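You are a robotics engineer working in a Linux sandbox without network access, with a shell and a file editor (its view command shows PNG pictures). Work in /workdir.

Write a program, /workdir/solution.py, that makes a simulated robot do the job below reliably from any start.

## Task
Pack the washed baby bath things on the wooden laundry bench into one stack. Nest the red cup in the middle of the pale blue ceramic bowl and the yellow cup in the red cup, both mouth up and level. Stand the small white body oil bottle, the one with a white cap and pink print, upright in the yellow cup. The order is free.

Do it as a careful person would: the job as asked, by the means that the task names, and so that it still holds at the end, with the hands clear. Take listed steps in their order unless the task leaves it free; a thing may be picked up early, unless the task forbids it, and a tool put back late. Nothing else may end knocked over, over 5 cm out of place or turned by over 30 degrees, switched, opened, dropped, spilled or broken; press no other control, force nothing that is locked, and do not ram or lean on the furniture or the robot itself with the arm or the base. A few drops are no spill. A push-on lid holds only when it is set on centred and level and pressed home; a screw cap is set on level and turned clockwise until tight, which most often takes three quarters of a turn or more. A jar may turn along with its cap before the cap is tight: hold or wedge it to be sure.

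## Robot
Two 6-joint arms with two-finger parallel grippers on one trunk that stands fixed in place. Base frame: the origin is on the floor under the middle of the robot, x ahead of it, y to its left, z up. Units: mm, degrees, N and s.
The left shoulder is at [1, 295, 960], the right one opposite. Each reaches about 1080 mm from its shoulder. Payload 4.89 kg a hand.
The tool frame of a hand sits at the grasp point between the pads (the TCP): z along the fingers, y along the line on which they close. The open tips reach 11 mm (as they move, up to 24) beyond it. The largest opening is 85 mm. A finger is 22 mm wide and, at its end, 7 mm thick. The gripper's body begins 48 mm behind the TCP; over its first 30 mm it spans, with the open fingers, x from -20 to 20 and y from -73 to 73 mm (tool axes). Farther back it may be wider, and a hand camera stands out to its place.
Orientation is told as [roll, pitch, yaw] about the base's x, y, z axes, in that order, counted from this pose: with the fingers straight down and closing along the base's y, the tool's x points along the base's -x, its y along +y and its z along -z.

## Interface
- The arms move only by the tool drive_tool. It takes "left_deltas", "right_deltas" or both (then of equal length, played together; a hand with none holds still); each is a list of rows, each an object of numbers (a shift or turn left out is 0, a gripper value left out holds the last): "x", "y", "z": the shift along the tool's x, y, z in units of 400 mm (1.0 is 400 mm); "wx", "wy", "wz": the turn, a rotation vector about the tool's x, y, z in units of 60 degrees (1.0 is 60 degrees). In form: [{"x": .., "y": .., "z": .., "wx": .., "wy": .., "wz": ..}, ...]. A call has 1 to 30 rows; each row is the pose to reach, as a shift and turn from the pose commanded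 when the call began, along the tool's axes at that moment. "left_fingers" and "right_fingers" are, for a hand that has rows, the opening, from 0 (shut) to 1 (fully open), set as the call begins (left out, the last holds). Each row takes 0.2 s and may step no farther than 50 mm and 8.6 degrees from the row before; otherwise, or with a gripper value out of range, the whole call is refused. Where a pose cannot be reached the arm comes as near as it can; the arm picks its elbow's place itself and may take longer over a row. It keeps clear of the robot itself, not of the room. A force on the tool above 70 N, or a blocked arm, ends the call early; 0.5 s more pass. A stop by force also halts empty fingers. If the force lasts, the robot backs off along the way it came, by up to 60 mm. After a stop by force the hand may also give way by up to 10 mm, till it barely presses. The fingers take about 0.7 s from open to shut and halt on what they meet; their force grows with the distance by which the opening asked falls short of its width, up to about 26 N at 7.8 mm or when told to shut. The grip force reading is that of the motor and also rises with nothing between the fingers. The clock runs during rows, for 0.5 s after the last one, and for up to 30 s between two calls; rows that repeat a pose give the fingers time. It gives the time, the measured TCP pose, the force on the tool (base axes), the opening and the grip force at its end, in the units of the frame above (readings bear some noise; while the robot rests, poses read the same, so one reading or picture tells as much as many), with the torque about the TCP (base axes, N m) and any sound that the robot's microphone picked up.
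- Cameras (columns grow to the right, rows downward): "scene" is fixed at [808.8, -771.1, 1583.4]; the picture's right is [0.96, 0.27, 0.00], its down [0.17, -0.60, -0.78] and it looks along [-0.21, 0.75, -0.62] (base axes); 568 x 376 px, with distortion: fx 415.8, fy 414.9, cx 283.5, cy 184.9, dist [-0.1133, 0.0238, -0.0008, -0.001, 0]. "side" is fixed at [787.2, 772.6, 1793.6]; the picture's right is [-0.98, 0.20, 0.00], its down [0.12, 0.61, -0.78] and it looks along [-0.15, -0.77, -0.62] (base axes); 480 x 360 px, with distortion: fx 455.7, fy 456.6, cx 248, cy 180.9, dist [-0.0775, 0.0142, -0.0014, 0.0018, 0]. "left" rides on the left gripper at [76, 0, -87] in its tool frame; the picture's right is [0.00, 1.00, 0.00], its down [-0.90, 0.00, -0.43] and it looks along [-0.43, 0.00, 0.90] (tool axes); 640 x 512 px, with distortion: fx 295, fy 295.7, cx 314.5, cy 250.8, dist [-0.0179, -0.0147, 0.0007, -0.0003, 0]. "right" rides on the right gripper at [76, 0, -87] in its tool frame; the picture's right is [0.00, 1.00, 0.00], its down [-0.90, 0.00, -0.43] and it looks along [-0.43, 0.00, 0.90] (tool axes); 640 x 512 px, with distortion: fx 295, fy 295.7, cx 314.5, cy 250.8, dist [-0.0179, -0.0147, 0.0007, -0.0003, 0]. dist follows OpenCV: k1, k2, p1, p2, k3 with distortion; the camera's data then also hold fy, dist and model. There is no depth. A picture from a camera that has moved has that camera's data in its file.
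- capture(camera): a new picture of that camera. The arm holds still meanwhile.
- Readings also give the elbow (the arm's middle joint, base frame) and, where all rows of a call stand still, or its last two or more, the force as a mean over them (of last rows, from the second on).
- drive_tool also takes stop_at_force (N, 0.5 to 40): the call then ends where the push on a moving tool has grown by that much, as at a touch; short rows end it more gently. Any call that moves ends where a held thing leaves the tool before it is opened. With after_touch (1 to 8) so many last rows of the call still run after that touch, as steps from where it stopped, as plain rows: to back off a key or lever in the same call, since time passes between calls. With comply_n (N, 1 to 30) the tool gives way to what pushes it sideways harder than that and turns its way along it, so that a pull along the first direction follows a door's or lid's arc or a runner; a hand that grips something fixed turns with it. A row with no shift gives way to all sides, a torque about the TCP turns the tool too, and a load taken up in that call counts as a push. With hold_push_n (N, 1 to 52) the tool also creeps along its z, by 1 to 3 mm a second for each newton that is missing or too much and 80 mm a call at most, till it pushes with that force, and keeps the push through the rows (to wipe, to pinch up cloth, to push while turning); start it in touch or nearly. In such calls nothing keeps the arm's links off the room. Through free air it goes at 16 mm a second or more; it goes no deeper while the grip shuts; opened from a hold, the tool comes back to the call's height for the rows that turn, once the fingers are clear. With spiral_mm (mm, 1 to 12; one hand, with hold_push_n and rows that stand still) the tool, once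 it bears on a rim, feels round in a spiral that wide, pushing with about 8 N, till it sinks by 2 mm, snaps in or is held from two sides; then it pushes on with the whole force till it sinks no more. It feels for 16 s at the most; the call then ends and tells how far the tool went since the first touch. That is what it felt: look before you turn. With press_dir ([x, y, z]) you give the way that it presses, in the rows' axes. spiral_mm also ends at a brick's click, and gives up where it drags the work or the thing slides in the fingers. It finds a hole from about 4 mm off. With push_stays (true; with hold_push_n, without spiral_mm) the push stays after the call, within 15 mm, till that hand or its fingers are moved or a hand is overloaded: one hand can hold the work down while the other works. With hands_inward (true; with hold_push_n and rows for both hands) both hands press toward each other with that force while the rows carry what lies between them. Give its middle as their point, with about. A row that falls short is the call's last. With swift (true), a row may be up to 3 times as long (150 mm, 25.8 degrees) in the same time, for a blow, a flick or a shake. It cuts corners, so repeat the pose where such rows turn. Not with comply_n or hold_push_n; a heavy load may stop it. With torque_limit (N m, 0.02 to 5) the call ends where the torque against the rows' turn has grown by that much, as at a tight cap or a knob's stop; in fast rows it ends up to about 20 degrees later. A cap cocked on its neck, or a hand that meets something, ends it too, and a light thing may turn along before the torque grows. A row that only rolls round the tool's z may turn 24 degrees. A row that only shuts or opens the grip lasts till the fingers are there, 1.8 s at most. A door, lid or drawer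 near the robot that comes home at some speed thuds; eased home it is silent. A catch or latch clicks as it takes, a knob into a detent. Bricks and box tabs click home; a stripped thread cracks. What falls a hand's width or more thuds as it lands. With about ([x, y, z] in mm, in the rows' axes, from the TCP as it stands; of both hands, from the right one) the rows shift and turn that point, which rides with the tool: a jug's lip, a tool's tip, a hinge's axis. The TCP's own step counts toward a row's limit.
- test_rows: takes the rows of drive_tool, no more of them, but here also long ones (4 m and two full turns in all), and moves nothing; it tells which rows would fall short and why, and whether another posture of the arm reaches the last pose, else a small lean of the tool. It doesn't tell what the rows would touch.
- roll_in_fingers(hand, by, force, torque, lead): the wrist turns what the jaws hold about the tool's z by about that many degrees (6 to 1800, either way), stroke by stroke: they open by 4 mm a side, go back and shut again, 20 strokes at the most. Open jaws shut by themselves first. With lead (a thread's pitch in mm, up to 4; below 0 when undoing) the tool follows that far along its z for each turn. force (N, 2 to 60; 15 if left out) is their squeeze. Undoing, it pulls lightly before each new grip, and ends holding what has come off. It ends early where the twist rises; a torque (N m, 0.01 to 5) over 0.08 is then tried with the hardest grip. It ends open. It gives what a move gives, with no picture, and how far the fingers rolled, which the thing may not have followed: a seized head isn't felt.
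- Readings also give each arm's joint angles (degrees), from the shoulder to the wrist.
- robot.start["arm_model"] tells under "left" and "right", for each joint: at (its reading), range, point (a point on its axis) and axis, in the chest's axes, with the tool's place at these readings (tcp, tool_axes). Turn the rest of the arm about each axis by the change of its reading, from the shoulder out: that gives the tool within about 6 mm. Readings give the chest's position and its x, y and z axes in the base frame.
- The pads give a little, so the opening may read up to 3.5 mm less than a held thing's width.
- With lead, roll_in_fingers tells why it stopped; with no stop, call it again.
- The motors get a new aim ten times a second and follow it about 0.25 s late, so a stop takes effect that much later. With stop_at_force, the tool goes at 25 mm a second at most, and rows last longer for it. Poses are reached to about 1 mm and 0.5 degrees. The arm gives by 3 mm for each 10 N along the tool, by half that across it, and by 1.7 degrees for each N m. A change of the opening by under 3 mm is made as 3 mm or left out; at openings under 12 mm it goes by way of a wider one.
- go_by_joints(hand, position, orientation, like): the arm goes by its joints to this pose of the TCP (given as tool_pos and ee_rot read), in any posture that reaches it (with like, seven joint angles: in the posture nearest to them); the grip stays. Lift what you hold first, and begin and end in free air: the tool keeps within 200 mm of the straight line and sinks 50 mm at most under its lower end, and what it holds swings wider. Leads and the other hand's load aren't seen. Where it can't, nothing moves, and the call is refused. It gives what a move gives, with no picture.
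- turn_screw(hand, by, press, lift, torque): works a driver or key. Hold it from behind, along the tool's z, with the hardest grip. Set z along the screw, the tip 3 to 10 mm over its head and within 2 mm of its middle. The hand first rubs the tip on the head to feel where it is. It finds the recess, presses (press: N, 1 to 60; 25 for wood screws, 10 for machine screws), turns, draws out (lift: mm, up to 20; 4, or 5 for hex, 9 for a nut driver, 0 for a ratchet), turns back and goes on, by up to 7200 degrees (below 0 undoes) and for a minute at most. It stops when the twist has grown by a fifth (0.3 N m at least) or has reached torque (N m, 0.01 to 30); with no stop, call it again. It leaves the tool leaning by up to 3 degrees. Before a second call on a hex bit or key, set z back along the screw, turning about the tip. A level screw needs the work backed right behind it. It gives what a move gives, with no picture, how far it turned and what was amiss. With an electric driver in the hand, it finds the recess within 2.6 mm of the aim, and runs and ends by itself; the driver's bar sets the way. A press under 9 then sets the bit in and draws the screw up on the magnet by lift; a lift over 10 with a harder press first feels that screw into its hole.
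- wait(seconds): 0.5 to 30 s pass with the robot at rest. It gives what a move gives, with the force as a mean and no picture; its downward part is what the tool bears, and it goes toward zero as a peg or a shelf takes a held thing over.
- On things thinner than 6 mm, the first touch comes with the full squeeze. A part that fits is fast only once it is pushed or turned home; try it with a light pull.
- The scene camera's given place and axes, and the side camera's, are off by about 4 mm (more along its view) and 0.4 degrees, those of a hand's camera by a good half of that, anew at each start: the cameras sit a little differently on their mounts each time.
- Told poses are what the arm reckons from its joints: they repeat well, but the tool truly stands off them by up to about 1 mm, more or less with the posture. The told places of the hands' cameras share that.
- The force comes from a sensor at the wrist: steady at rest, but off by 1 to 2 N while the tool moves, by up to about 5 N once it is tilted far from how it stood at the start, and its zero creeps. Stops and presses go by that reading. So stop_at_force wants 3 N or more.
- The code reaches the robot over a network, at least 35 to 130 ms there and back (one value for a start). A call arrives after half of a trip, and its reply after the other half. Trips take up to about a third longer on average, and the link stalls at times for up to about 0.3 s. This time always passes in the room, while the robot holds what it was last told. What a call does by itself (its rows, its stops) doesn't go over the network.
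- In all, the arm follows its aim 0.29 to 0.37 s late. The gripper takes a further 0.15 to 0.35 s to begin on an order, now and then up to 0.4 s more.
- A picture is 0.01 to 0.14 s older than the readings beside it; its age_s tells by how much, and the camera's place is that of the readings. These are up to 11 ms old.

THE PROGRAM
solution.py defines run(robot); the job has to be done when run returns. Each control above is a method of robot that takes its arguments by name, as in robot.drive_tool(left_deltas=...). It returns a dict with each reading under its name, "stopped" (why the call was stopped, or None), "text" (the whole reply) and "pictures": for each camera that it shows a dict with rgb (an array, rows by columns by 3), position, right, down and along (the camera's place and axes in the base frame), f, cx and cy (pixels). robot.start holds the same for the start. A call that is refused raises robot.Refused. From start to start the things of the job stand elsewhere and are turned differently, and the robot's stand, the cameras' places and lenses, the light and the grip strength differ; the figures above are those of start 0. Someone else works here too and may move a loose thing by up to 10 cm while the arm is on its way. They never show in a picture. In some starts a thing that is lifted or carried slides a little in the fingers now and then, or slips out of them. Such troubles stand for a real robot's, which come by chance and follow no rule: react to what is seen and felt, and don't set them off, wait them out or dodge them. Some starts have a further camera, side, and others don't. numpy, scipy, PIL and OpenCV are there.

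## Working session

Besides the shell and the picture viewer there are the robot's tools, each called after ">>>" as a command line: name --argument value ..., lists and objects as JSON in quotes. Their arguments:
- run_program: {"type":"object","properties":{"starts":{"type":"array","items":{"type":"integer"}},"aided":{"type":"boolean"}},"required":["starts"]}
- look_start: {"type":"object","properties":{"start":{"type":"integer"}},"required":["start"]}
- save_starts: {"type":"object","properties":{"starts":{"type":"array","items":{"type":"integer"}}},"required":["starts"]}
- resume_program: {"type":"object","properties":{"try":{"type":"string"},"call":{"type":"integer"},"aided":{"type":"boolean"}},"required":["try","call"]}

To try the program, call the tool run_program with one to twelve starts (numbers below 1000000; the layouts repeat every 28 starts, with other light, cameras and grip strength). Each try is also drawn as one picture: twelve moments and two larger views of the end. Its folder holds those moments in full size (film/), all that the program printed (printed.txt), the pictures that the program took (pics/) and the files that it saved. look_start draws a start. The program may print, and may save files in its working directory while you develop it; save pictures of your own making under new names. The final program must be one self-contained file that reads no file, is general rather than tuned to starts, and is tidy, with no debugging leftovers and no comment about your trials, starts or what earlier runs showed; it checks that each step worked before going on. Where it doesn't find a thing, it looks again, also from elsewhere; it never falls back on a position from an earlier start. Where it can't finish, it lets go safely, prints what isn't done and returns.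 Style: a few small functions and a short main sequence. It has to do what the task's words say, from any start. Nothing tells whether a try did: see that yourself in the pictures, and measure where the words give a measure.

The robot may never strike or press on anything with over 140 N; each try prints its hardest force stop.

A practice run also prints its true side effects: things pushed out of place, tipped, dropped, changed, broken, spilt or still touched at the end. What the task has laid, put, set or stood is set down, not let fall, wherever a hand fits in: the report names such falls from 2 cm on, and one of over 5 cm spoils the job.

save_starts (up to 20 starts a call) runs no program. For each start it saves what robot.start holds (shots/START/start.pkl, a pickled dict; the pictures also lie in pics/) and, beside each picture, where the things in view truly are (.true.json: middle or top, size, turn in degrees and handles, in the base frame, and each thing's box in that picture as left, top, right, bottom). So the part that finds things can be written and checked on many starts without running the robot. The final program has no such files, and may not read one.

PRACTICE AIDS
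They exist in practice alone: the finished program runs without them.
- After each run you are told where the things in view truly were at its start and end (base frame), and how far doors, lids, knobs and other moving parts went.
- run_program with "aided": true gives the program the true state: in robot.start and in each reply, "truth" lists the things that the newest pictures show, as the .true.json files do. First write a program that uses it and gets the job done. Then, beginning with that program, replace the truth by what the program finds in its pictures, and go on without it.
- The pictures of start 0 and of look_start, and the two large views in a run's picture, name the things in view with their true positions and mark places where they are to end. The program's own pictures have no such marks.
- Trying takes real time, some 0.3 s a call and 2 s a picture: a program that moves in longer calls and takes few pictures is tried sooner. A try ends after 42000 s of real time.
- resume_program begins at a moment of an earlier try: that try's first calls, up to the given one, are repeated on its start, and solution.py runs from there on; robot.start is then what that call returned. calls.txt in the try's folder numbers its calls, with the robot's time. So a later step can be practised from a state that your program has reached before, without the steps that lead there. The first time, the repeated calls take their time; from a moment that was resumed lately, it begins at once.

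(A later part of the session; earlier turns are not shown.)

>>> run_program --starts '[2,4,7,11,12,16,21,22]' --aided true

```text
start 2: the program ran to its end; ended at 108 s after 56 calls; force stops 0; side effects: none; picture: runs/005_start2/film.png
truly, at the start (base frame, mm): stacking cup middle [836.0, 78.0, 923.0], turned -16.0 degrees; rinse bowl middle [694.0, 58.0, 930.0], turned 146.0 degrees; stacking cup middle [661.0, -163.0, 923.0], turned 113.0 degrees; travel bottle middle [900.0, -55.0, 952.0], turned 106.0 degrees; yellow cup top [661.0, -163.0, 904.0], turned 113.0 degrees; leather shoe middle [744.0, 322.0, 949.0], turned 2.0 degrees; leather shoe middle [851.0, 312.0, 949.0], turned 2.0 degrees; alkaline battery middle [810.0, -255.0, 911.0], turned -90.0 degrees
truly, at the end (base frame, mm): stacking cup middle [694.0, 59.0, 927.0], turned -14.0 degrees; rinse bowl middle [694.0, 58.0, 930.0], turned 146.0 degrees; stacking cup middle [694.0, 59.0, 931.0], turned 116.0 degrees; travel bottle middle [695.0, 60.0, 964.0], turned 106.0 degrees; yellow cup top [694.0, 59.0, 912.0], turned 116.0 degrees; leather shoe middle [744.0, 322.0, 949.0], turned 2.0 degrees
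truly, parts that move: battery tester button slides from 0 (shut) to 3 (open) mm: -0 at the start, -0 to -0 on the way, -0 at the end; tester slot spring slides from 0 (shut) to 4 (open) mm: -0 at the start, -0 to -0 on the way, -0 at the end; battery charger switch slides from 0 (shut) to 12 (open) mm: 0 at the start, 0 to 0 on the way, 0 at the end; charger right slot spring slides from 0 (shut) to 4 (open) mm: -0 at the start, -0 to -0 on the way, -0 at the end; polishing brush turns from 0 (shut) to 360 (open) degrees: -0 at the start, -0 to -0 on the way, -0 at the end; shoe polisher switch slides from 0 (shut) to 12 (open) mm: 0 at the start, 0 to 0 on the way, 0 at the end; charger left slot spring slides from 0 (shut) to 4 (open) mm: -0 at the start, -0 to -0 on the way, -0 at the end; detector test button slides from 0 (shut) to 3 (open) mm: -0 at the start, -0 to -0 on the way, -0 at the end
2 F [0.0, 0.3, -0.9] open 62.4 30.5 t 54.6  []
      inhand yellow [ 0.  0. 30.] 0
         * yellow [695.0, 59.0, 1003.0, 1] drive_tool
carry right [693.8, 58.8, 1034.0] miss 0.6 F [-0.5, 0.2, -0.4] open 62.4 30.4 t 57.9  []
      inhand yellow [-1. -0. 31.] 1
         * yellow [693.0, 58.0, 952.0, 0] drive_tool
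lower right [692.7, 58.5, 982.5] miss 0.6 F [-0.3, 0.4, -0.1] open 62.0 30.3 t 61.0  []
         * yellow [694.0, 59.0, 937.0, 0] drive_tool
set right [693.5, 59.1, 968.2] miss 9.2 F [-0.4, 0.4, 0.1] open 62.0 29.8 t 63.7 stopped in row 11 (right hand): the force on the tool changed by as much as was asked; the commanded pose now lies on the row's line, as far along as  []
         * yellow [694.0, 59.0, 931.0, 0] drive_tool
grip 67 [693.5, 59.1, 968.2] F [-0.3, 0.4, -0.2] open 66.7 0.0 None
up right [693.3, 59.0, 1038.0] miss 0.3 F [0.1, 0.1, -0.8] open 66.7 0.1 t 67.4  []
park right [428.0, -478.7, 1200.0] miss 2.4 F [-0.3, 0.5, 0.1] open 66.7 0.0 t 72.6  []
== bottle right 25
via right [653.7, 28.9, 1119.4] miss 0.7 F [0.5, -0.8, 0.0] open 66.7 0.2 t 77.2  []
pre right [891.0, -56.7, 1064.6] miss 1.4 F [0.2, -0.5, 0.6] open 66.7 0.0 t 79.9  []
pre2 right [884.8, -59.2, 1048.0] miss 0.8 F [-0.1, -0.5, 1.2] open 66.7 0.2 t 81.5  []
down right [897.3, -56.4, 975.5] miss 0.7 F [0.5, -0.4, 0.9] open 66.7 0.0 t 85.4  []
         * bottle [901.0, -57.0, 953.0, 0] drive_tool
grip 23 [897.3, -56.5, 975.7] F [0.3, -0.5, 1.0] open 29.7 29.4 None
         * bottle [900.0, -56.0, 1032.0, 0] drive_tool
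carry right [896.2, -55.9, 1055.1] miss 0.6 F [-0.7, -0.1, 0.3] open 29.7 29.0 t 89.8  []
      inhand bottle [-4.  0. 23.] 0
         * bottle [693.0, 59.0, 1032.0, 0] drive_tool
carry right [689.6, 59.0, 1055.2] miss 1.0 F [0.0, -0.4, -0.4] open 29.7 28.8 t 93.1  []
      inhand bottle [-3.  0. 23.] 0
         * bottle [694.0, 58.0, 984.0, 0] drive_tool
lower right [690.5, 58.6, 1006.8] miss 0.6 F [0.3, 0.4, 0.1] open 29.7 28.7 t 96.0  []
         * bottle [695.0, 60.0, 964.0, 0] drive_tool
set right [691.1, 59.6, 987.6] miss 3.5 F [0.4, -0.1, 1.5] open 29.7 29.5 t 99.2 stopped in row 13 (right hand): the force on the tool changed by as much as was asked; the commanded pose now lies on the row's line, as far along as  []
grip 55 [691.0, 59.6, 987.7] F [0.0, -0.3, 0.6] open 55.1 0.0 None
up right [691.0, 59.9, 1057.5] miss 0.4 F [0.5, -0.9, 0.4] open 55.4 0.0 t 103.0  []
park right [429.3, -479.5, 1201.0] miss 1.3 F [0.0, 0.8, -0.4] open 55.1 0.1 t 108.2  []

start 4: the program ran to its end; ended at 108 s after 57 calls; force stops 0; side effects: body oil tipped; picture: runs/005_start4/film.png
truly, at the start (base frame, mm): stacking cup middle [872.0, 49.0, 923.0], turned -2.0 degrees; rinse bowl middle [654.0, 48.0, 930.0], turned 162.0 degrees; stacking cup middle [608.0, -218.0, 923.0], turned 108.0 degrees; travel bottle middle [795.0, 54.0, 952.0], turned 46.0 degrees; yellow cup top [608.0, -218.0, 904.0], turned 108.0 degrees; tester slot spring middle [776.0, -180.0, 926.0], slid to -0.0 (shut 0.0, open 4.0); alkaline battery middle [760.0, -255.0, 911.0], turned -90.0 degrees; rechargeable battery middle [760.0, -310.0, 911.0], turned -90.0 degrees; battery tester button middle [786.0, -132.0, 921.0], slid to -0.0 (shut 0.0, open 3.0); battery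 tray middle [760.0, -310.0, 906.0], turned -90.0 degrees; battery tester middle [802.0, -150.0, 915.0], turned -90.0 degrees; rechargeable battery middle [760.0, -365.0, 911.0], turned -90.0 degrees; travel bottle cap middle [795.0, 54.0, 999.0], turned 46.0 degrees; leather shoe middle [694.0, 322.0, 949.0], turned 2.0 degrees
truly, at the end (base frame, mm): stacking cup middle [650.0, 48.0, 927.0], turned -4.0 degrees; rinse bowl middle [654.0, 48.0, 930.0], turned 160.0 degrees; stacking cup middle [650.0, 48.0, 931.0], turned 105.0 degrees; travel bottle middle [650.0, 42.0, 969.0], turned 73.0 degrees; yellow cup top [650.0, 48.0, 912.0], turned 105.0 degrees; leather shoe middle [694.0, 322.0, 949.0], turned 2.0 degrees
truly, parts that move: tester slot spring slides from 0 (shut) to 4 (open) mm: -0 at the start, -0 to -0 on the way, -0 at the end; battery tester button slides from 0 (shut) to 3 (open) mm: -0 at the start, -0 to -0 on the way, -0 at the end; battery charger switch slides from 0 (shut) to 12 (open) mm: 0 at the start, 0 to 0 on the way, 0 at the end; charger left slot spring slides from 0 (shut) to 4 (open) mm: -0 at the start, -0 to -0 on the way, -0 at the end; charger right slot spring slides from 0 (shut) to 4 (open) mm: -0 at the start, -0 to -0 on the way, -0 at the end; polishing brush turns from 0 (shut) to 360 (open) degrees: -0 at the start, -0 to -0 on the way, -0 at the end; detector test button slides from 0 (shut) to 3 (open) mm: -0 at the start, -0 to -0 on the way, -0 at the end; detector battery lid turns from 0 (shut) to 105 (open) degrees: -0 at the start, -0 to -0 on the way, -0 at the end
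ve_tool
lower right [652.7, 47.0, 981.8] miss 0.3 F [0.3, -0.5, 0.3] open 62.6 37.9 t 64.8  []
         * yellow [653.0, 47.0, 937.0, 0] drive_tool
set right [652.7, 47.0, 967.7] miss 9.2 F [0.2, -0.6, 1.0] open 62.6 37.8 t 67.4 stopped in row 10 (right hand): the force on the tool changed by as much as was asked; the commanded pose now lies on the row's line, as far along as  []
         * yellow [653.0, 48.0, 931.0, 0] drive_tool
grip 67 [652.7, 46.9, 967.7] F [0.1, -0.5, 0.7] open 67.3 0.2 None
up right [652.8, 46.9, 1037.6] miss 0.1 F [0.0, -0.4, 0.0] open 67.3 0.0 t 71.0  []
park right [429.1, -480.1, 1198.4] miss 1.8 F [0.2, -0.4, 0.0] open 67.3 0.1 t 76.0  []
== bottle left 25
via left [611.6, 24.4, 1119.9] miss 0.6 F [-0.5, 0.1, -0.7] open 65.2 0.0 t 80.4  []
pre left [732.5, 57.7, 1064.3] miss 0.8 F [-1.0, -0.6, -1.2] open 65.2 0.0 t 82.3  []
pre2 left [726.1, 59.3, 1046.9] miss 0.7 F [-0.5, -0.8, -0.4] open 65.2 0.1 t 83.9  []
down left [737.8, 55.0, 976.0] miss 0.8 F [-0.8, -0.9, -0.2] open 65.2 0.1 t 87.8  []
grip 23 [737.6, 54.7, 976.4] F [1.3, 0.8, 2.1] open 28.8 22.5 None
         * bottle [741.0, 56.0, 1022.0, 50] drive_tool
carry left [737.7, 55.7, 1054.2] miss 1.2 F [-0.8, 0.1, -1.5] open 28.8 21.9 t 92.6  []
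      inhand bottle [-3. -0. 32.] 50
         * bottle [653.0, 48.0, 1023.0, 50] drive_tool
carry left [649.3, 47.2, 1055.4] miss 0.5 F [-0.5, -0.6, -1.1] open 28.8 22.2 t 94.5  []
      inhand bottle [-4. -1. 32.] 50
         * red [648.0, 48.0, 927.0, 0] drive_tool
         * yellow [648.0, 48.0, 931.0, 0] drive_tool
         * bottle [653.0, 46.0, 985.0, 60] drive_tool
lower left [648.4, 46.1, 1016.9] miss 0.5 F [-0.6, -0.6, 0.3] open 28.4 20.1 t 97.2  []
         * red [650.0, 48.0, 927.0, 0] drive_tool
         * yellow [651.0, 48.0, 932.0, 3] drive_tool
         * bowl [653.0, 48.0, 930.0, 0] drive_tool
         * bottle [652.0, 45.0, 969.0, 89] drive_tool
set left [644.5, 47.2, 999.5] miss 6.1 F [-2.2, 0.5, 0.5] open 26.6 15.8 t 99.9 stopped in row 11 (left hand): the force on the tool changed by as much as was asked; the commanded pose now lies on the row's line, as far along as t []
         * yellow [650.0, 48.0, 931.0, 0] drive_tool
         * bottle [650.0, 42.0, 969.0, 89] drive_tool
grip 55 [645.1, 46.4, 999.6] F [-0.8, -0.3, -0.6] open 55.1 0.0 None
up left [644.8, 46.6, 1069.5] miss 0.4 F [-0.7, -0.5, -0.8] open 55.1 0.0 t 104.0  []
park left [429.4, 479.7, 1200.0] miss 0.7 F [0.3, 0.1, 0.2] open 55.1 0.0 t 108.4  []

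start 7: the program ran to its end; ended at 110 s after 56 calls; force stops 0; side effects: none; picture: runs/005_start7/film.png
truly, at the start (base frame, mm): stacking cup middle [821.0, -12.0, 923.0], turned 0.0 degrees; rinse bowl middle [680.0, 27.0, 930.0], turned -73.0 degrees; stacking cup middle [629.0, -376.0, 923.0], turned -96.0 degrees; travel bottle middle [925.0, 23.0, 952.0], turned -111.0 degrees; yellow cup top [629.0, -376.0, 904.0], turned -96.0 degrees
truly, at the end (base frame, mm): stacking cup middle [679.0, 27.0, 927.0], turned 0.0 degrees; rinse bowl middle [679.0, 27.0, 930.0], turned -73.0 degrees; stacking cup middle [679.0, 27.0, 931.0], turned -95.0 degrees; travel bottle middle [678.0, 27.0, 964.0], turned -112.0 degrees; yellow cup top [679.0, 27.0, 912.0], turned -95.0 degrees; leather shoe middle [694.0, 272.0, 949.0], turned 2.0 degrees; rechargeable battery middle [760.0, -415.0, 911.0], turned -90.0 degrees
truly, parts that move: battery tester button slides from 0 (shut) to 3 (open) mm: -0 at the start, -0 to -0 on the way, -0 at the end; battery charger switch slides from 0 (shut) to 12 (open) mm: 0 at the start, 0 to 0 on the way, 0 at the end; polishing brush turns from 0 (shut) to 360 (open) degrees: -0 at the start, -0 to -0 on the way, -0 at the end; shoe polisher switch slides from 0 (shut) to 12 (open) mm: 0 at the start, 0 to 0 on the way, 0 at the end; detector test button slides from 0 (shut) to 3 (open) mm: -0 at the start, -0 to -0 on the way, -0 at the end; charger right slot spring slides from 0 (shut) to 4 (open) mm: -0 at the start, -0 to -0 on the way, -0 at the end; tester slot spring slides from 0 (shut) to 4 (open) mm: -0 at the start, -0 to -0 on the way, -0 at the end; detector battery lid turns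 from 0 (shut) to 105 (open) degrees: -0 at the start, -0 to -0 on the way, -0 at the end
-376.0, 1002.0, 0] drive_tool
carry right [629.1, -376.2, 1033.0] miss 0.5 F [-0.5, -0.4, -1.4] open 63.7 16.6 t 56.0  []
      inhand yellow [ 0. -0. 31.] 0
         * yellow [679.0, 27.0, 1001.0, 0] drive_tool
carry right [679.3, 27.7, 1032.2] miss 1.5 F [-0.9, -0.2, 0.1] open 63.7 17.1 t 61.0  []
      inhand yellow [ 0.  1. 31.] 0
         * yellow [679.0, 27.0, 951.0, 0] drive_tool
lower right [678.9, 27.1, 982.1] miss 0.7 F [-0.6, 0.0, 0.3] open 63.7 17.0 t 64.0  []
         * yellow [679.0, 27.0, 936.0, 0] drive_tool
set right [678.9, 26.9, 967.2] miss 8.0 F [-0.7, -0.1, 0.7] open 63.7 16.9 t 66.7 stopped in row 11 (right hand): the force on the tool changed by as much as was asked; the commanded pose now lies on the row's line, as far along as  []
         * yellow [679.0, 27.0, 931.0, 0] drive_tool
grip 67 [678.9, 26.9, 967.2] F [-0.8, 0.0, 0.3] open 67.6 0.1 None
up right [678.8, 27.1, 1037.0] miss 0.3 F [-0.6, 0.3, -0.9] open 67.6 0.1 t 70.4  []
park right [432.0, -479.7, 1201.9] miss 2.8 F [0.1, 0.5, -0.4] open 67.6 0.0 t 75.3  []
== bottle left 25
via left [639.0, 13.5, 1119.5] miss 0.5 F [0.7, 0.7, 1.7] open 65.3 0.0 t 79.8  []
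pre left [915.4, 26.6, 1063.5] miss 0.7 F [0.7, -0.5, 1.2] open 65.3 0.0 t 82.7  []
pre2 left [909.6, 27.7, 1047.4] miss 0.4 F [0.4, -0.6, 2.1] open 65.3 0.0 t 84.2  []
down left [921.6, 24.5, 975.4] miss 0.5 F [0.3, -0.3, 2.5] open 65.3 0.2 t 88.1  []
grip 23 [921.6, 24.5, 975.6] F [0.3, -0.5, 1.9] open 29.9 19.8 None
         * bottle [926.0, 24.0, 1032.0, 0] drive_tool
carry left [922.2, 24.1, 1055.4] miss 0.4 F [0.3, -0.7, 1.0] open 29.9 20.3 t 92.3  []
      inhand bottle [-4.  0. 23.] 0
         * bottle [680.0, 27.0, 1032.0, 0] drive_tool
carry left [676.0, 27.4, 1055.3] miss 0.4 F [1.0, -0.2, 0.3] open 29.9 19.6 t 95.7  []
      inhand bottle [-4.  0. 23.] 0
         * bottle [678.0, 27.0, 984.0, 0] drive_tool
lower left [674.7, 27.7, 1007.3] miss 0.4 F [0.3, -0.9, 1.5] open 29.9 19.7 t 98.6  []
         * bottle [679.0, 27.0, 964.0, 0] drive_tool
set left [674.9, 27.4, 987.2] miss 2.9 F [0.8, -0.6, 2.8] open 29.9 19.7 t 101.9 stopped in row 13 (left hand): the force on the tool changed by as much as was asked; the commanded pose now lies on the row's line, as far along as t []
grip 55 [674.9, 27.4, 987.3] F [0.6, -0.6, 1.4] open 54.9 0.1 None
up left [675.0, 27.5, 1057.6] miss 0.3 F [0.5, 0.5, 1.1] open 54.9 0.1 t 105.9  []
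park left [430.8, 480.4, 1199.2] miss 1.2 F [1.3, -0.3, 0.1] open 54.9 0.0 t 110.4  []

start 11: the program ran to its end; ended at 105 s after 56 calls; force stops 0; side effects: none; picture: runs/005_start11/film.png
truly, at the start (base frame, mm): stacking cup middle [813.0, 160.0, 923.0], turned 0.0 degrees; rinse bowl middle [654.0, 122.0, 930.0], turned 149.0 degrees; stacking cup middle [657.0, -11.0, 923.0], turned -177.0 degrees; travel bottle middle [637.0, -97.0, 952.0], turned -130.0 degrees; yellow cup top [657.0, -11.0, 904.0], turned -177.0 degrees; travel bottle cap middle [637.0, -97.0, 999.0], turned -130.0 degrees; leather shoe middle [694.0, 372.0, 949.0], turned 2.0 degrees; alkaline battery middle [760.0, -205.0, 911.0], turned -90.0 degrees; tester slot spring middle [776.0, -130.0, 926.0], slid to -0.0 (shut 0.0, open 4.0); rechargeable battery middle [760.0, -260.0, 911.0], turned -90.0 degrees; battery tray middle [760.0, -260.0, 906.0], turned -90.0 degrees; rechargeable battery middle [760.0, -315.0, 911.0], turned -90.0 degrees; battery tester button middle [786.0, -82.0, 921.0], slid to -0.0 (shut 0.0, open 3.0); battery tester middle [802.0, -100.0, 915.0], turned -90.0 degrees; leather shoe middle [801.0, 362.0, 949.0], turned 2.0 degrees
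truly, at the end (base frame, mm): stacking cup middle [655.0, 122.0, 927.0], turned -1.0 degrees; rinse bowl middle [654.0, 122.0, 930.0], turned 149.0 degrees; stacking cup middle [655.0, 122.0, 931.0], turned -173.0 degrees; travel bottle middle [655.0, 122.0, 964.0], turned -130.0 degrees; yellow cup top [655.0, 122.0, 912.0], turned -173.0 degrees; leather shoe middle [694.0, 372.0, 949.0], turned 2.0 degrees
truly, parts that move: tester slot spring slides from 0 (shut) to 4 (open) mm: -0 at the start, -0 to -0 on the way, -0 at the end; battery tester button slides from 0 (shut) to 3 (open) mm: -0 at the start, -0 to -0 on the way, -0 at the end; battery charger switch slides from 0 (shut) to 12 (open) mm: 0 at the start, 0 to 0 on the way, 0 at the end; charger left slot spring slides from 0 (shut) to 4 (open) mm: -0 at the start, -0 to -0 on the way, -0 at the end; charger right slot spring slides from 0 (shut) to 4 (open) mm: -0 at the start, -0 to -0 on the way, -0 at the end; polishing brush turns from 0 (shut) to 360 (open) degrees: -0 at the start, -0 to -0 on the way, -0 at the end; shoe polisher switch slides from 0 (shut) to 12 (open) mm: 0 at the start, 0 to 0 on the way, 0 at the end; detector test button slides from 0 (shut) to 3 (open) mm: -0 at the start, -0 to -0 on the way, -0 at the end
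ve_tool
carry left [656.6, -10.8, 1032.3] miss 1.2 F [0.6, 0.8, -0.9] open 62.8 27.4 t 54.6  []
      inhand yellow [-0.  0. 31.] 1
         * yellow [654.0, 123.0, 1002.0, 1] drive_tool
carry left [654.0, 122.9, 1033.7] miss 0.3 F [0.1, -0.3, -0.6] open 62.8 27.6 t 57.0  []
      inhand yellow [ 0. -0. 32.] 1
         * yellow [655.0, 121.0, 951.0, 0] drive_tool
lower left [654.4, 121.8, 982.8] miss 0.6 F [0.2, 0.8, -0.4] open 62.8 28.6 t 60.2  []
         * yellow [655.0, 122.0, 936.0, 0] drive_tool
set left [654.7, 121.9, 967.7] miss 8.0 F [0.6, 0.1, 0.4] open 62.4 27.0 t 63.0 stopped in row 11 (left hand): the force on the tool changed by as much as was asked; the commanded pose now lies on the row's line, as far along as t []
         * yellow [655.0, 122.0, 931.0, 0] drive_tool
grip 67 [655.3, 121.4, 967.7] F [0.5, 0.1, -0.2] open 66.7 0.0 None
up left [654.9, 121.8, 1038.0] miss 0.6 F [-0.4, 0.6, -1.4] open 66.7 0.0 t 66.9  []
park left [430.2, 480.0, 1198.7] miss 1.3 F [0.4, -0.4, -1.4] open 66.7 0.1 t 71.2  []
== bottle left 25
via left [612.4, 60.5, 1119.6] miss 1.7 F [-0.3, 1.2, -1.3] open 66.7 0.1 t 75.3  []
pre left [629.3, -91.1, 1063.7] miss 0.2 F [-0.6, 0.4, -0.8] open 66.7 0.0 t 77.5  []
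pre2 left [624.8, -87.8, 1047.7] miss 0.8 F [-0.6, 0.3, -0.5] open 66.7 0.0 t 79.2  []
down left [633.6, -95.6, 975.2] miss 0.9 F [-0.9, 0.1, -0.4] open 66.7 0.0 t 83.2  []
grip 23 [633.6, -95.5, 975.4] F [-0.8, 0.2, -0.2] open 29.6 20.7 None
         * bottle [638.0, -96.0, 1033.0, 0] drive_tool
carry left [634.8, -94.3, 1055.8] miss 1.0 F [-0.8, 0.7, -2.0] open 29.6 20.1 t 87.8  []
      inhand bottle [-3.  2. 23.] 0
         * bottle [655.0, 122.0, 1032.0, 1] drive_tool
carry left [652.3, 123.6, 1054.6] miss 0.8 F [-0.7, 0.1, -1.3] open 29.6 20.1 t 90.9  []
      inhand bottle [-3.  2. 23.] 1
         * bottle [655.0, 122.0, 983.0, 1] drive_tool
lower left [652.3, 123.9, 1006.2] miss 0.5 F [-1.3, 0.3, -1.2] open 29.6 20.5 t 94.0  []
         * bottle [656.0, 122.0, 964.0, 0] drive_tool
set left [652.5, 123.8, 987.4] miss 3.8 F [0.0, 0.8, 0.0] open 29.6 21.1 t 97.3 stopped in row 13 (left hand): the force on the tool changed by as much as was asked; the commanded pose now lies on the row's line, as far along as t []
grip 55 [652.5, 123.8, 987.4] F [-0.2, 1.1, -0.8] open 55.0 0.1 None
up left [652.3, 123.6, 1057.4] miss 0.3 F [-0.9, 0.3, -1.5] open 55.0 0.1 t 101.2  []
park left [429.2, 480.3, 1198.5] miss 1.7 F [0.3, 0.0, -1.0] open 55.0 0.0 t 105.2  []

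start 12: the program ran to its end; ended at 122 s after 67 calls; force stops 0; side effects: body oil tipped; yellow cup tipped; picture: runs/005_start12/film.png
truly, at the start (base frame, mm): stacking cup middle [863.0, 110.0, 923.0], turned 0.0 degrees; rinse bowl middle [695.0, 61.0, 930.0], turned 40.0 degrees; stacking cup middle [712.0, -216.0, 923.0], turned -44.0 degrees; travel bottle middle [668.0, -67.0, 952.0], turned 163.0 degrees; yellow cup top [712.0, -216.0, 904.0], turned -44.0 degrees; leather shoe middle [744.0, 322.0, 949.0], turned 2.0 degrees; travel bottle cap middle [668.0, -67.0, 999.0], turned 163.0 degrees
truly, at the end (base frame, mm): stacking cup middle [864.0, 115.0, 923.0], turned -2.0 degrees; rinse bowl middle [695.0, 61.0, 930.0], turned 40.0 degrees; stacking cup middle [918.0, -52.0, 928.0], turned -3.0 degrees; travel bottle middle [751.0, -37.0, 914.0], turned 11.0 degrees; yellow cup top [918.0, -34.0, 926.0], turned -3.0 degrees; leather shoe middle [744.0, 322.0, 949.0], turned 2.0 degrees
truly, parts that move: battery tester button slides from 0 (shut) to 3 (open) mm: -0 at the start, -0 to -0 on the way, -0 at the end; tester slot spring slides from 0 (shut) to 4 (open) mm: -0 at the start, -0 to -0 on the way, -0 at the end; battery charger switch slides from 0 (shut) to 12 (open) mm: 0 at the start, 0 to 0 on the way, -0 at the end; charger left slot spring slides from 0 (shut) to 4 (open) mm: -0 at the start, -0 to -0 on the way, -0 at the end; charger right slot spring slides from 0 (shut) to 4 (open) mm: -0 at the start, -0 to -0 on the way, -0 at the end; polishing brush turns from 0 (shut) to 360 (open) degrees: -0 at the start, -0 to -0 on the way, -0 at the end; shoe polisher switch slides from 0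 (shut) to 12 (open) mm: 0 at the start, 0 to 0 on the way, 0 at the end; detector test button slides from 0 (shut) to 3 (open) mm: -0 at the start, -0 to -0 on the way, -0 at the end
 1031.9] miss 120.1 F [0.8, 0.7, 0.1] open 63.7 19.6 t 75.3  []
      inhand yellow [-0. -0. 31.] 1
         * yellow [813.0, 10.0, 999.0, 0] drive_tool
lower right [813.2, 9.7, 1029.8] miss 126.1 F [-0.2, 0.1, -0.2] open 63.7 19.9 t 76.8  []
         * yellow [814.0, 15.0, 995.0, 1] drive_tool
set right [813.9, 14.6, 1025.5] miss 130.3 F [0.3, 0.4, 0.1] open 63.7 20.3 t 78.6  []
         * yellow [815.0, 21.0, 990.0, 1] drive_tool
set right [815.1, 20.4, 1020.4] miss 122.8 F [-0.3, -0.3, 0.1] open 63.7 19.7 t 80.3  []
         * yellow [845.0, -64.0, 928.0, 85] drive_tool
grip 67 [815.1, 20.3, 1020.4] F [-0.5, 0.0, 0.4] open 67.2 0.1 None
up right [814.3, 19.2, 1025.5] miss 64.9 F [0.1, 0.7, -0.3] open 67.2 0.1 t 83.5  []
park right [428.6, -480.0, 1198.5] miss 2.1 F [0.2, 0.9, 0.1] open 67.2 0.0 t 89.1  []
== bottle left 25
via left [656.2, 30.7, 1119.8] miss 1.2 F [-0.6, 0.2, 0.8] open 64.8 0.1 t 93.5  []
pre left [659.4, -61.9, 1064.0] miss 0.5 F [-0.5, 0.2, 0.6] open 64.8 0.0 t 95.5  []
pre2 left [654.6, -58.5, 1047.5] miss 0.2 F [-0.2, -0.6, 1.1] open 64.8 0.0 t 97.2  []
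down left [665.0, -65.2, 975.4] miss 0.2 F [-0.4, -0.1, 1.1] open 64.8 0.0 t 101.2  []
grip 23 [665.0, -65.1, 975.5] F [-0.9, 0.3, 0.9] open 29.0 14.6 None
         * bottle [669.0, -66.0, 1032.0, 0] drive_tool
carry left [665.4, -64.3, 1054.9] miss 1.0 F [-0.1, 0.0, -0.8] open 29.0 14.2 t 105.9  []
      inhand bottle [-4.  2. 23.] 0
         * bottle [845.0, -64.0, 1033.0, 0] drive_tool
carry left [841.9, -62.5, 1055.7] miss 0.6 F [-0.9, -0.2, -0.5] open 29.0 14.3 t 108.7  []
      inhand bottle [-3.  2. 23.] 0
         * bottle [845.0, -64.0, 1012.0, 0] drive_tool
lower left [842.1, -62.7, 1034.9] miss 28.2 F [-0.7, -0.1, 1.2] open 29.0 14.0 t 110.8 stopped in row 2 (left hand): the force on the tool changed by as much as was asked; the commanded pose now lies on the row's line, as far along as th []
set left [842.2, -62.7, 1034.9] miss 51.2 F [-0.5, 0.2, 1.2] open 29.0 14.7 t 112.1 stopped in row 3 (left hand): the force on the tool changed by as much as was asked; the commanded pose now lies on the row's line, as far along as th []
         * yellow [918.0, -52.0, 928.0, 83] drive_tool
         * bottle [751.0, -37.0, 914.0, 91] drive_tool
grip 55 [842.2, -62.7, 1034.9] F [-0.4, -0.2, 0.6] open 55.3 0.1 None
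up left [842.3, -62.9, 1105.0] miss 0.2 F [-0.4, 0.2, 0.4] open 55.3 0.1 t 116.2  []
park left [432.0, 480.6, 1201.9] miss 2.8 F [1.2, -0.5, -0.5] open 55.3 0.1 t 121.9  []

start 16: the program ran to its end; ended at 106 s after 56 calls; force stops 0; side effects: none; picture: runs/005_start16/film.png
truly, at the start (base frame, mm): stacking cup middle [885.0, -1.0, 923.0], turned 96.0 degrees; rinse bowl middle [714.0, -43.0, 930.0], turned 143.0 degrees; stacking cup middle [683.0, -276.0, 923.0], turned -161.0 degrees; travel bottle middle [868.0, 75.0, 952.0], turned -19.0 degrees; yellow cup top [683.0, -276.0, 904.0], turned -161.0 degrees
truly, at the end (base frame, mm): stacking cup middle [713.0, -42.0, 927.0], turned 96.0 degrees; rinse bowl middle [713.0, -43.0, 930.0], turned 143.0 degrees; stacking cup middle [713.0, -42.0, 931.0], turned -161.0 degrees; travel bottle middle [714.0, -43.0, 964.0], turned -15.0 degrees; yellow cup top [713.0, -42.0, 912.0], turned -161.0 degrees
truly, parts that move: battery tester button slides from 0 (shut) to 3 (open) mm: -0 at the start, -0 to -0 on the way, -0 at the end; tester slot spring slides from 0 (shut) to 4 (open) mm: -0 at the start, -0 to -0 on the way, -0 at the end; battery charger switch slides from 0 (shut) to 12 (open) mm: 0 at the start, 0 to 0 on the way, 0 at the end; charger right slot spring slides from 0 (shut) to 4 (open) mm: -0 at the start, -0 to -0 on the way, -0 at the end; polishing brush turns from 0 (shut) to 360 (open) degrees: -0 at the start, -0 to -0 on the way, -0 at the end; charger left slot spring slides from 0 (shut) to 4 (open) mm: -0 at the start, -0 to -0 on the way, -0 at the end; detector test button slides from 0 (shut) to 3 (open) mm: -0 at the start, -0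 to -0 on the way, -0 at the end; detector battery lid turns from 0 (shut) to 105 (open) degrees: -0 at the start, -0 to -0 on the way, -0 at the end
.3, 0.1, -0.4] open 63.6 39.4 t 55.0  []
      inhand yellow [ 0.  0. 30.] 0
         * yellow [713.0, -42.0, 1002.0, 1] drive_tool
carry right [713.1, -41.8, 1032.4] miss 1.1 F [0.1, -0.2, -0.3] open 63.6 39.6 t 58.2  []
      inhand yellow [ 0.  0. 30.] 1
         * yellow [713.0, -42.0, 952.0, 1] drive_tool
lower right [713.5, -41.1, 982.0] miss 0.8 F [-0.4, 0.3, 0.3] open 63.6 39.5 t 61.1  []
         * yellow [713.0, -41.0, 937.0, 1] drive_tool
set right [712.9, -40.8, 967.9] miss 9.5 F [-0.1, -0.1, 1.0] open 63.6 39.2 t 63.8 stopped in row 10 (right hand): the force on the tool changed by as much as was asked; the commanded pose now lies on the row's line, as far along as  []
         * yellow [713.0, -42.0, 931.0, 0] drive_tool
grip 67 [712.9, -40.8, 967.9] F [-0.1, 0.2, 0.0] open 67.1 0.1 None
up right [713.0, -40.6, 1037.3] miss 0.6 F [0.2, 0.1, 0.3] open 67.1 0.0 t 67.2  []
park right [430.0, -480.5, 1198.9] miss 1.2 F [-0.1, 0.4, -0.3] open 67.1 0.1 t 71.9  []
== bottle left 25
via left [672.4, -22.1, 1119.4] miss 1.0 F [-1.0, 1.4, -0.7] open 65.1 0.0 t 76.5  []
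pre left [858.8, 78.5, 1064.0] miss 0.8 F [-1.1, 0.8, -1.8] open 65.1 0.0 t 78.9  []
pre2 left [852.2, 79.5, 1048.1] miss 0.8 F [-0.7, 0.3, -0.4] open 65.1 0.2 t 80.4  []
down left [864.9, 75.8, 978.2] miss 3.0 F [-1.0, 1.2, 3.2] open 65.5 0.7 t 84.2  []
grip 23 [865.4, 77.2, 983.9] F [0.6, 5.0, 12.8] open 28.9 22.6 None
         * bottle [868.0, 74.0, 1015.0, 2] drive_tool
carry left [865.3, 75.3, 1046.6] miss 8.7 F [-0.3, 1.6, -1.9] open 28.9 22.8 t 88.3  []
      inhand bottle [-3.  1. 32.] 2
         * bottle [712.0, -44.0, 1024.0, 2] drive_tool
carry left [709.3, -42.3, 1055.3] miss 0.5 F [0.1, 1.8, -1.2] open 28.9 22.2 t 91.3  []
      inhand bottle [-3.  2. 31.] 2
         * bottle [713.0, -42.0, 985.0, 2] drive_tool
lower left [710.1, -40.0, 1015.5] miss 0.4 F [-0.7, 0.9, -0.9] open 28.9 22.1 t 93.8  []
         * bottle [714.0, -42.0, 965.0, 2] drive_tool
set left [711.1, -40.3, 995.8] miss 3.6 F [-1.5, 0.9, 0.7] open 28.9 22.5 t 97.0 stopped in row 13 (left hand): the force on the tool changed by as much as was asked; the commanded pose now lies on the row's line, as far along as t []
         * bottle [714.0, -43.0, 964.0, 0] drive_tool
grip 55 [711.1, -40.3, 995.9] F [-1.4, 1.1, -0.2] open 55.0 0.1 None
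up left [710.6, -40.3, 1066.1] miss 0.5 F [-0.6, 1.2, -1.3] open 55.0 0.1 t 100.9  []
park left [428.9, 479.2, 1199.1] miss 1.6 F [-0.4, -0.2, -0.9] open 55.0 0.0 t 106.0  []

start 21: the program ran to its end; ended at 111 s after 56 calls; force stops 0; side effects: none; picture: runs/005_start21/film.png
truly, at the start (base frame, mm): stacking cup middle [883.0, 6.0, 923.0], turned 56.0 degrees; rinse bowl middle [703.0, -85.0, 930.0], turned 169.0 degrees; stacking cup middle [701.0, -253.0, 923.0], turned -12.0 degrees; travel bottle middle [794.0, 102.0, 952.0], turned 171.0 degrees; yellow cup top [701.0, -253.0, 904.0], turned -12.0 degrees; travel bottle cap middle [794.0, 102.0, 999.0], turned 171.0 degrees; leather shoe middle [744.0, 322.0, 949.0], turned 2.0 degrees; alkaline battery middle [810.0, -255.0, 911.0], turned -90.0 degrees; tester slot spring middle [826.0, -180.0, 926.0], slid to -0.0 (shut 0.0, open 4.0); rechargeable battery middle [810.0, -310.0, 911.0], turned -90.0 degrees; battery tray middle [810.0, -310.0, 906.0], turned -90.0 degrees; battery tester button middle [836.0, -132.0, 921.0], slid to -0.0 (shut 0.0, open 3.0); rechargeable battery middle [810.0, -365.0, 911.0], turned -90.0 degrees; leather shoe middle [851.0, 312.0, 949.0], turned 2.0 degrees; battery tester middle [852.0, -150.0, 915.0], turned -90.0 degrees
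truly, at the end (base frame, mm): stacking cup middle [703.0, -86.0, 927.0], turned 55.0 degrees; rinse bowl middle [703.0, -86.0, 930.0], turned 169.0 degrees; stacking cup middle [702.0, -86.0, 931.0], turned -12.0 degrees; travel bottle middle [701.0, -86.0, 964.0], turned 171.0 degrees; yellow cup top [702.0, -86.0, 912.0], turned -12.0 degrees; leather shoe middle [744.0, 322.0, 949.0], turned 2.0 degrees
truly, parts that move: tester slot spring slides from 0 (shut) to 4 (open) mm: -0 at the start, -0 to -0 on the way, -0 at the end; battery tester button slides from 0 (shut) to 3 (open) mm: -0 at the start, -0 to -0 on the way, -0 at the end; battery charger switch slides from 0 (shut) to 12 (open) mm: 0 at the start, 0 to 0 on the way, 0 at the end; charger left slot spring slides from 0 (shut) to 4 (open) mm: -0 at the start, -0 to -0 on the way, -0 at the end; charger right slot spring slides from 0 (shut) to 4 (open) mm: -0 at the start, -0 to -0 on the way, -0 at the end; polishing brush turns from 0 (shut) to 360 (open) degrees: -0 at the start, -0 to -0 on the way, -0 at the end; detector test button slides from 0 (shut) to 3 (open) mm: -0 at the start, -0 to -0 on the way, -0 at the end; detector battery lid turns from 0 (shut) to 105 (open) degrees: -0 at the start, -0 to -0 on the way, -0 at the end
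e_tool
carry right [701.0, -253.1, 1033.3] miss 0.2 F [-0.1, -0.1, -0.3] open 63.6 24.9 t 57.8  []
      inhand yellow [ 0. -0. 31.] 0
         * yellow [704.0, -86.0, 1001.0, 0] drive_tool
carry right [703.2, -86.3, 1032.2] miss 1.3 F [-0.7, -0.2, -0.2] open 63.6 24.8 t 60.5  []
      inhand yellow [-1. -0. 31.] 0
         * yellow [703.0, -86.0, 952.0, 0] drive_tool
lower right [702.9, -86.4, 982.7] miss 0.9 F [-0.8, -0.2, 0.7] open 63.6 25.0 t 63.7  []
         * yellow [702.0, -86.0, 937.0, 0] drive_tool
set right [702.4, -86.1, 967.7] miss 8.5 F [-0.3, 0.4, 1.3] open 63.6 24.6 t 66.5 stopped in row 11 (right hand): the force on the tool changed by as much as was asked; the commanded pose now lies on the row's line, as far along as  []
         * yellow [702.0, -86.0, 931.0, 0] drive_tool
grip 67 [702.4, -86.1, 967.8] F [-0.3, 0.5, 0.5] open 67.2 0.0 None
up right [702.5, -85.9, 1038.0] miss 0.3 F [-1.0, 0.4, 0.4] open 67.2 0.1 t 70.4  []
park right [429.2, -479.7, 1199.0] miss 1.3 F [-0.3, 0.2, 0.4] open 67.2 0.1 t 74.8  []
== bottle left 25
via left [662.8, -43.5, 1119.6] miss 0.7 F [0.4, 0.1, -0.2] open 65.5 0.1 t 79.8  []
pre left [784.3, 105.2, 1063.6] miss 0.7 F [0.3, -0.4, 0.2] open 65.5 0.1 t 82.2  []
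pre2 left [778.9, 105.9, 1047.5] miss 0.6 F [0.9, 0.3, 0.0] open 65.5 0.1 t 83.8  []
down left [790.3, 103.1, 975.4] miss 0.5 F [0.6, 0.1, 0.4] open 65.5 0.1 t 87.8  []
grip 23 [790.3, 103.1, 975.5] F [0.6, 0.1, 0.2] open 29.2 17.9 None
         * bottle [795.0, 103.0, 1032.0, 0] drive_tool
carry left [791.0, 103.5, 1054.8] miss 0.8 F [0.5, -0.3, -0.7] open 29.2 18.2 t 92.2  []
      inhand bottle [-4.  0. 23.] 0
         * bottle [703.0, -87.0, 1032.0, 0] drive_tool
carry left [699.0, -86.2, 1055.2] miss 0.3 F [0.9, 0.1, -1.0] open 29.2 18.2 t 95.3  []
      inhand bottle [-4.  1. 23.] 0
         * bottle [702.0, -85.0, 985.0, 0] drive_tool
lower left [698.1, -85.0, 1007.4] miss 0.3 F [0.7, 0.1, -0.2] open 29.2 18.3 t 98.4  []
         * bottle [701.0, -86.0, 964.0, 0] drive_tool
set left [697.1, -85.2, 987.4] miss 3.3 F [0.9, -0.2, 1.3] open 29.2 18.2 t 101.7 stopped in row 13 (left hand): the force on the tool changed by as much as was asked; the commanded pose now lies on the row's line, as far along as t []
grip 55 [697.1, -85.2, 987.4] F [0.6, 0.1, 0.1] open 54.8 0.0 None
up left [697.2, -85.3, 1057.2] miss 0.2 F [0.3, 0.0, -0.3] open 55.2 0.1 t 105.6  []
park left [431.7, 480.0, 1200.9] miss 1.9 F [0.4, -0.1, 0.5] open 55.2 0.0 t 111.2  []

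start 22: the program ran to its end; ended at 101 s after 52 calls; force stops 0; side effects: body oil tipped; picture: runs/005_start22/film.png
truly, at the start (base frame, mm): stacking cup middle [871.0, 39.0, 923.0], turned 96.0 degrees; rinse bowl middle [708.0, 32.0, 930.0], turned -40.0 degrees; stacking cup middle [663.0, -275.0, 923.0], turned -58.0 degrees; travel bottle middle [674.0, -120.0, 952.0], turned -25.0 degrees; yellow cup top [663.0, -275.0, 904.0], turned -58.0 degrees; travel bottle cap middle [674.0, -120.0, 999.0], turned -25.0 degrees; alkaline battery middle [810.0, -255.0, 911.0], turned -90.0 degrees; tester slot spring middle [826.0, -180.0, 926.0], slid to -0.0 (shut 0.0, open 4.0); rechargeable battery middle [810.0, -310.0, 911.0], turned -90.0 degrees; battery tray middle [810.0, -310.0, 906.0], turned -90.0 degrees; leather shoe middle [744.0, 322.0, 949.0], turned 2.0 degrees
truly, at the end (base frame, mm): stacking cup middle [710.0, 32.0, 927.0], turned 90.0 degrees; rinse bowl middle [710.0, 32.0, 930.0], turned -46.0 degrees; stacking cup middle [710.0, 32.0, 931.0], turned -64.0 degrees; travel bottle middle [668.0, -76.0, 914.0], turned -2.0 degrees; yellow cup top [710.0, 32.0, 912.0], turned -64.0 degrees; leather shoe middle [744.0, 322.0, 949.0], turned 2.0 degrees
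truly, parts that move: tester slot spring slides from 0 (shut) to 4 (open) mm: -0 at the start, -0 to -0 on the way, -0 at the end; battery tester button slides from 0 (shut) to 3 (open) mm: -0 at the start, -0 to -0 on the way, -0 at the end; battery charger switch slides from 0 (shut) to 12 (open) mm: 0 at the start, 0 to 0 on the way, 0 at the end; charger left slot spring slides from 0 (shut) to 4 (open) mm: -0 at the start, -0 to -0 on the way, -0 at the end; charger right slot spring slides from 0 (shut) to 4 (open) mm: -0 at the start, -0 to -0 on the way, -0 at the end; polishing brush turns from 0 (shut) to 360 (open) degrees: -0 at the start, -0 to -0 on the way, -0 at the end; detector test button slides from 0 (shut) to 3 (open) mm: -0 at the start, -0 to -0 on the way, -0 at the end; detector battery lid turns from 0 (shut) to 105 (open) degrees: -0 at the start, -0 to -0 on the way, -0 at the end
t right [708.5, 33.0, 967.9] miss 8.5 F [0.1, 0.1, 0.6] open 63.7 37.5 t 66.8 stopped in row 10 (right hand): the force on the tool changed by as much as was asked; the commanded pose now lies on the row's line, as far along as  []
         * yellow [708.0, 33.0, 931.0, 0] drive_tool
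grip 67 [708.5, 33.0, 967.9] F [0.2, 0.1, -0.3] open 66.9 0.0 None
up right [708.7, 33.2, 1037.5] miss 0.5 F [-0.2, 0.3, -0.9] open 66.9 0.1 t 70.6  []
park right [429.0, -479.8, 1199.9] miss 1.0 F [0.2, 0.2, 0.1] open 66.9 0.1 t 75.8  []
== bottle left 25
via left [668.1, 16.3, 1119.5] miss 0.5 F [0.3, 0.0, -0.7] open 65.3 0.0 t 80.3  []
pre left [673.6, -64.5, 1063.9] miss 0.3 F [0.2, -0.4, -0.3] open 65.3 0.2 t 81.9  []
pre2 left [668.6, -61.8, 1048.1] miss 0.8 F [0.7, -0.6, -0.1] open 65.3 0.1 t 83.5  []
         * red [710.0, 32.0, 927.0, 0] drive_tool
         * yellow [710.0, 32.0, 931.0, 0] drive_tool
         * bowl [710.0, 32.0, 930.0, 0] drive_tool
         * bottle [665.0, -76.0, 915.0, 92] drive_tool
down left [677.6, -66.2, 990.4] miss 15.4 F [1.0, -0.7, -0.9] open 65.3 0.0 t 87.1 stopped in row 3 (left hand): the force on the tool changed by as much as was asked; the commanded pose now lies on the row's line, as far along as th []
         * bottle [668.0, -76.0, 914.0, 91] drive_tool
grip 23 [677.2, -66.4, 991.0] F [0.6, -0.1, -0.6] open 22.4 0.1 None
carry left [678.4, -67.7, 1055.1] miss 0.9 F [-0.1, -0.3, -1.1] open 22.7 0.2 t 91.4  []
t: 91.4
left_tool_pos: [678.4, -67.7, 1055.1]
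left_ee_rot: [0.0, -24.8, -32.6]
left_force: [-0.1, -0.3, -1.1]
left_torque: [-0.02, -0.11, 0.03]
left_opening: 22.7
left_finger_force: 0.2
left_joint angles: [27.9, 28.7, 0.0, 76.1, 129.5, 88.1, -4.3]
left_elbow: [236.8, 319.0, 1332.9]
right_tool_pos: [429.2, -479.6, 1199.9]
right_ee_rot: [0.1, 0.1, 0.0]
right_force: [0.1, 0.2, 0.1]
right_torque: [-0.04, 0.02, 0.0]
right_opening: 66.9
right_finger_force: 0.1
right_joint angles: [-30.2, -18.4, 0.0, 96.8, 78.2, 89.9, -30.2]
right_elbow: [-53.1, -346.1, 1362.7]
left joints allow a turn about the tool's z of: [170.0, -180.0]
chest position: [-0.0, 0.0, 960.0]
chest axes: [[1.0, 0.0, 0.0], [0.0, 1.0, 0.0], [0.0, 0.0, 1.0]]
LOST {'name': 'travel bottle', 'centre': [668.0, -76.0, 914.0], 'size': [32.0, 32.0, 105.0], 'yaw': -2.0, 'tilt': 91, 'foot_top_z': [890.0, 938.0]}
 left [618.0, -67.9, 1104.7] miss 0.5 F [0.9, -0.6, -0.4] open 84.8 0.1 t 95.7  []
park left [428.5, 478.8, 1201.6] miss 2.5 F [-0.2, 0.5, 0.0] open 84.8 0.0 t 100.5  []
```

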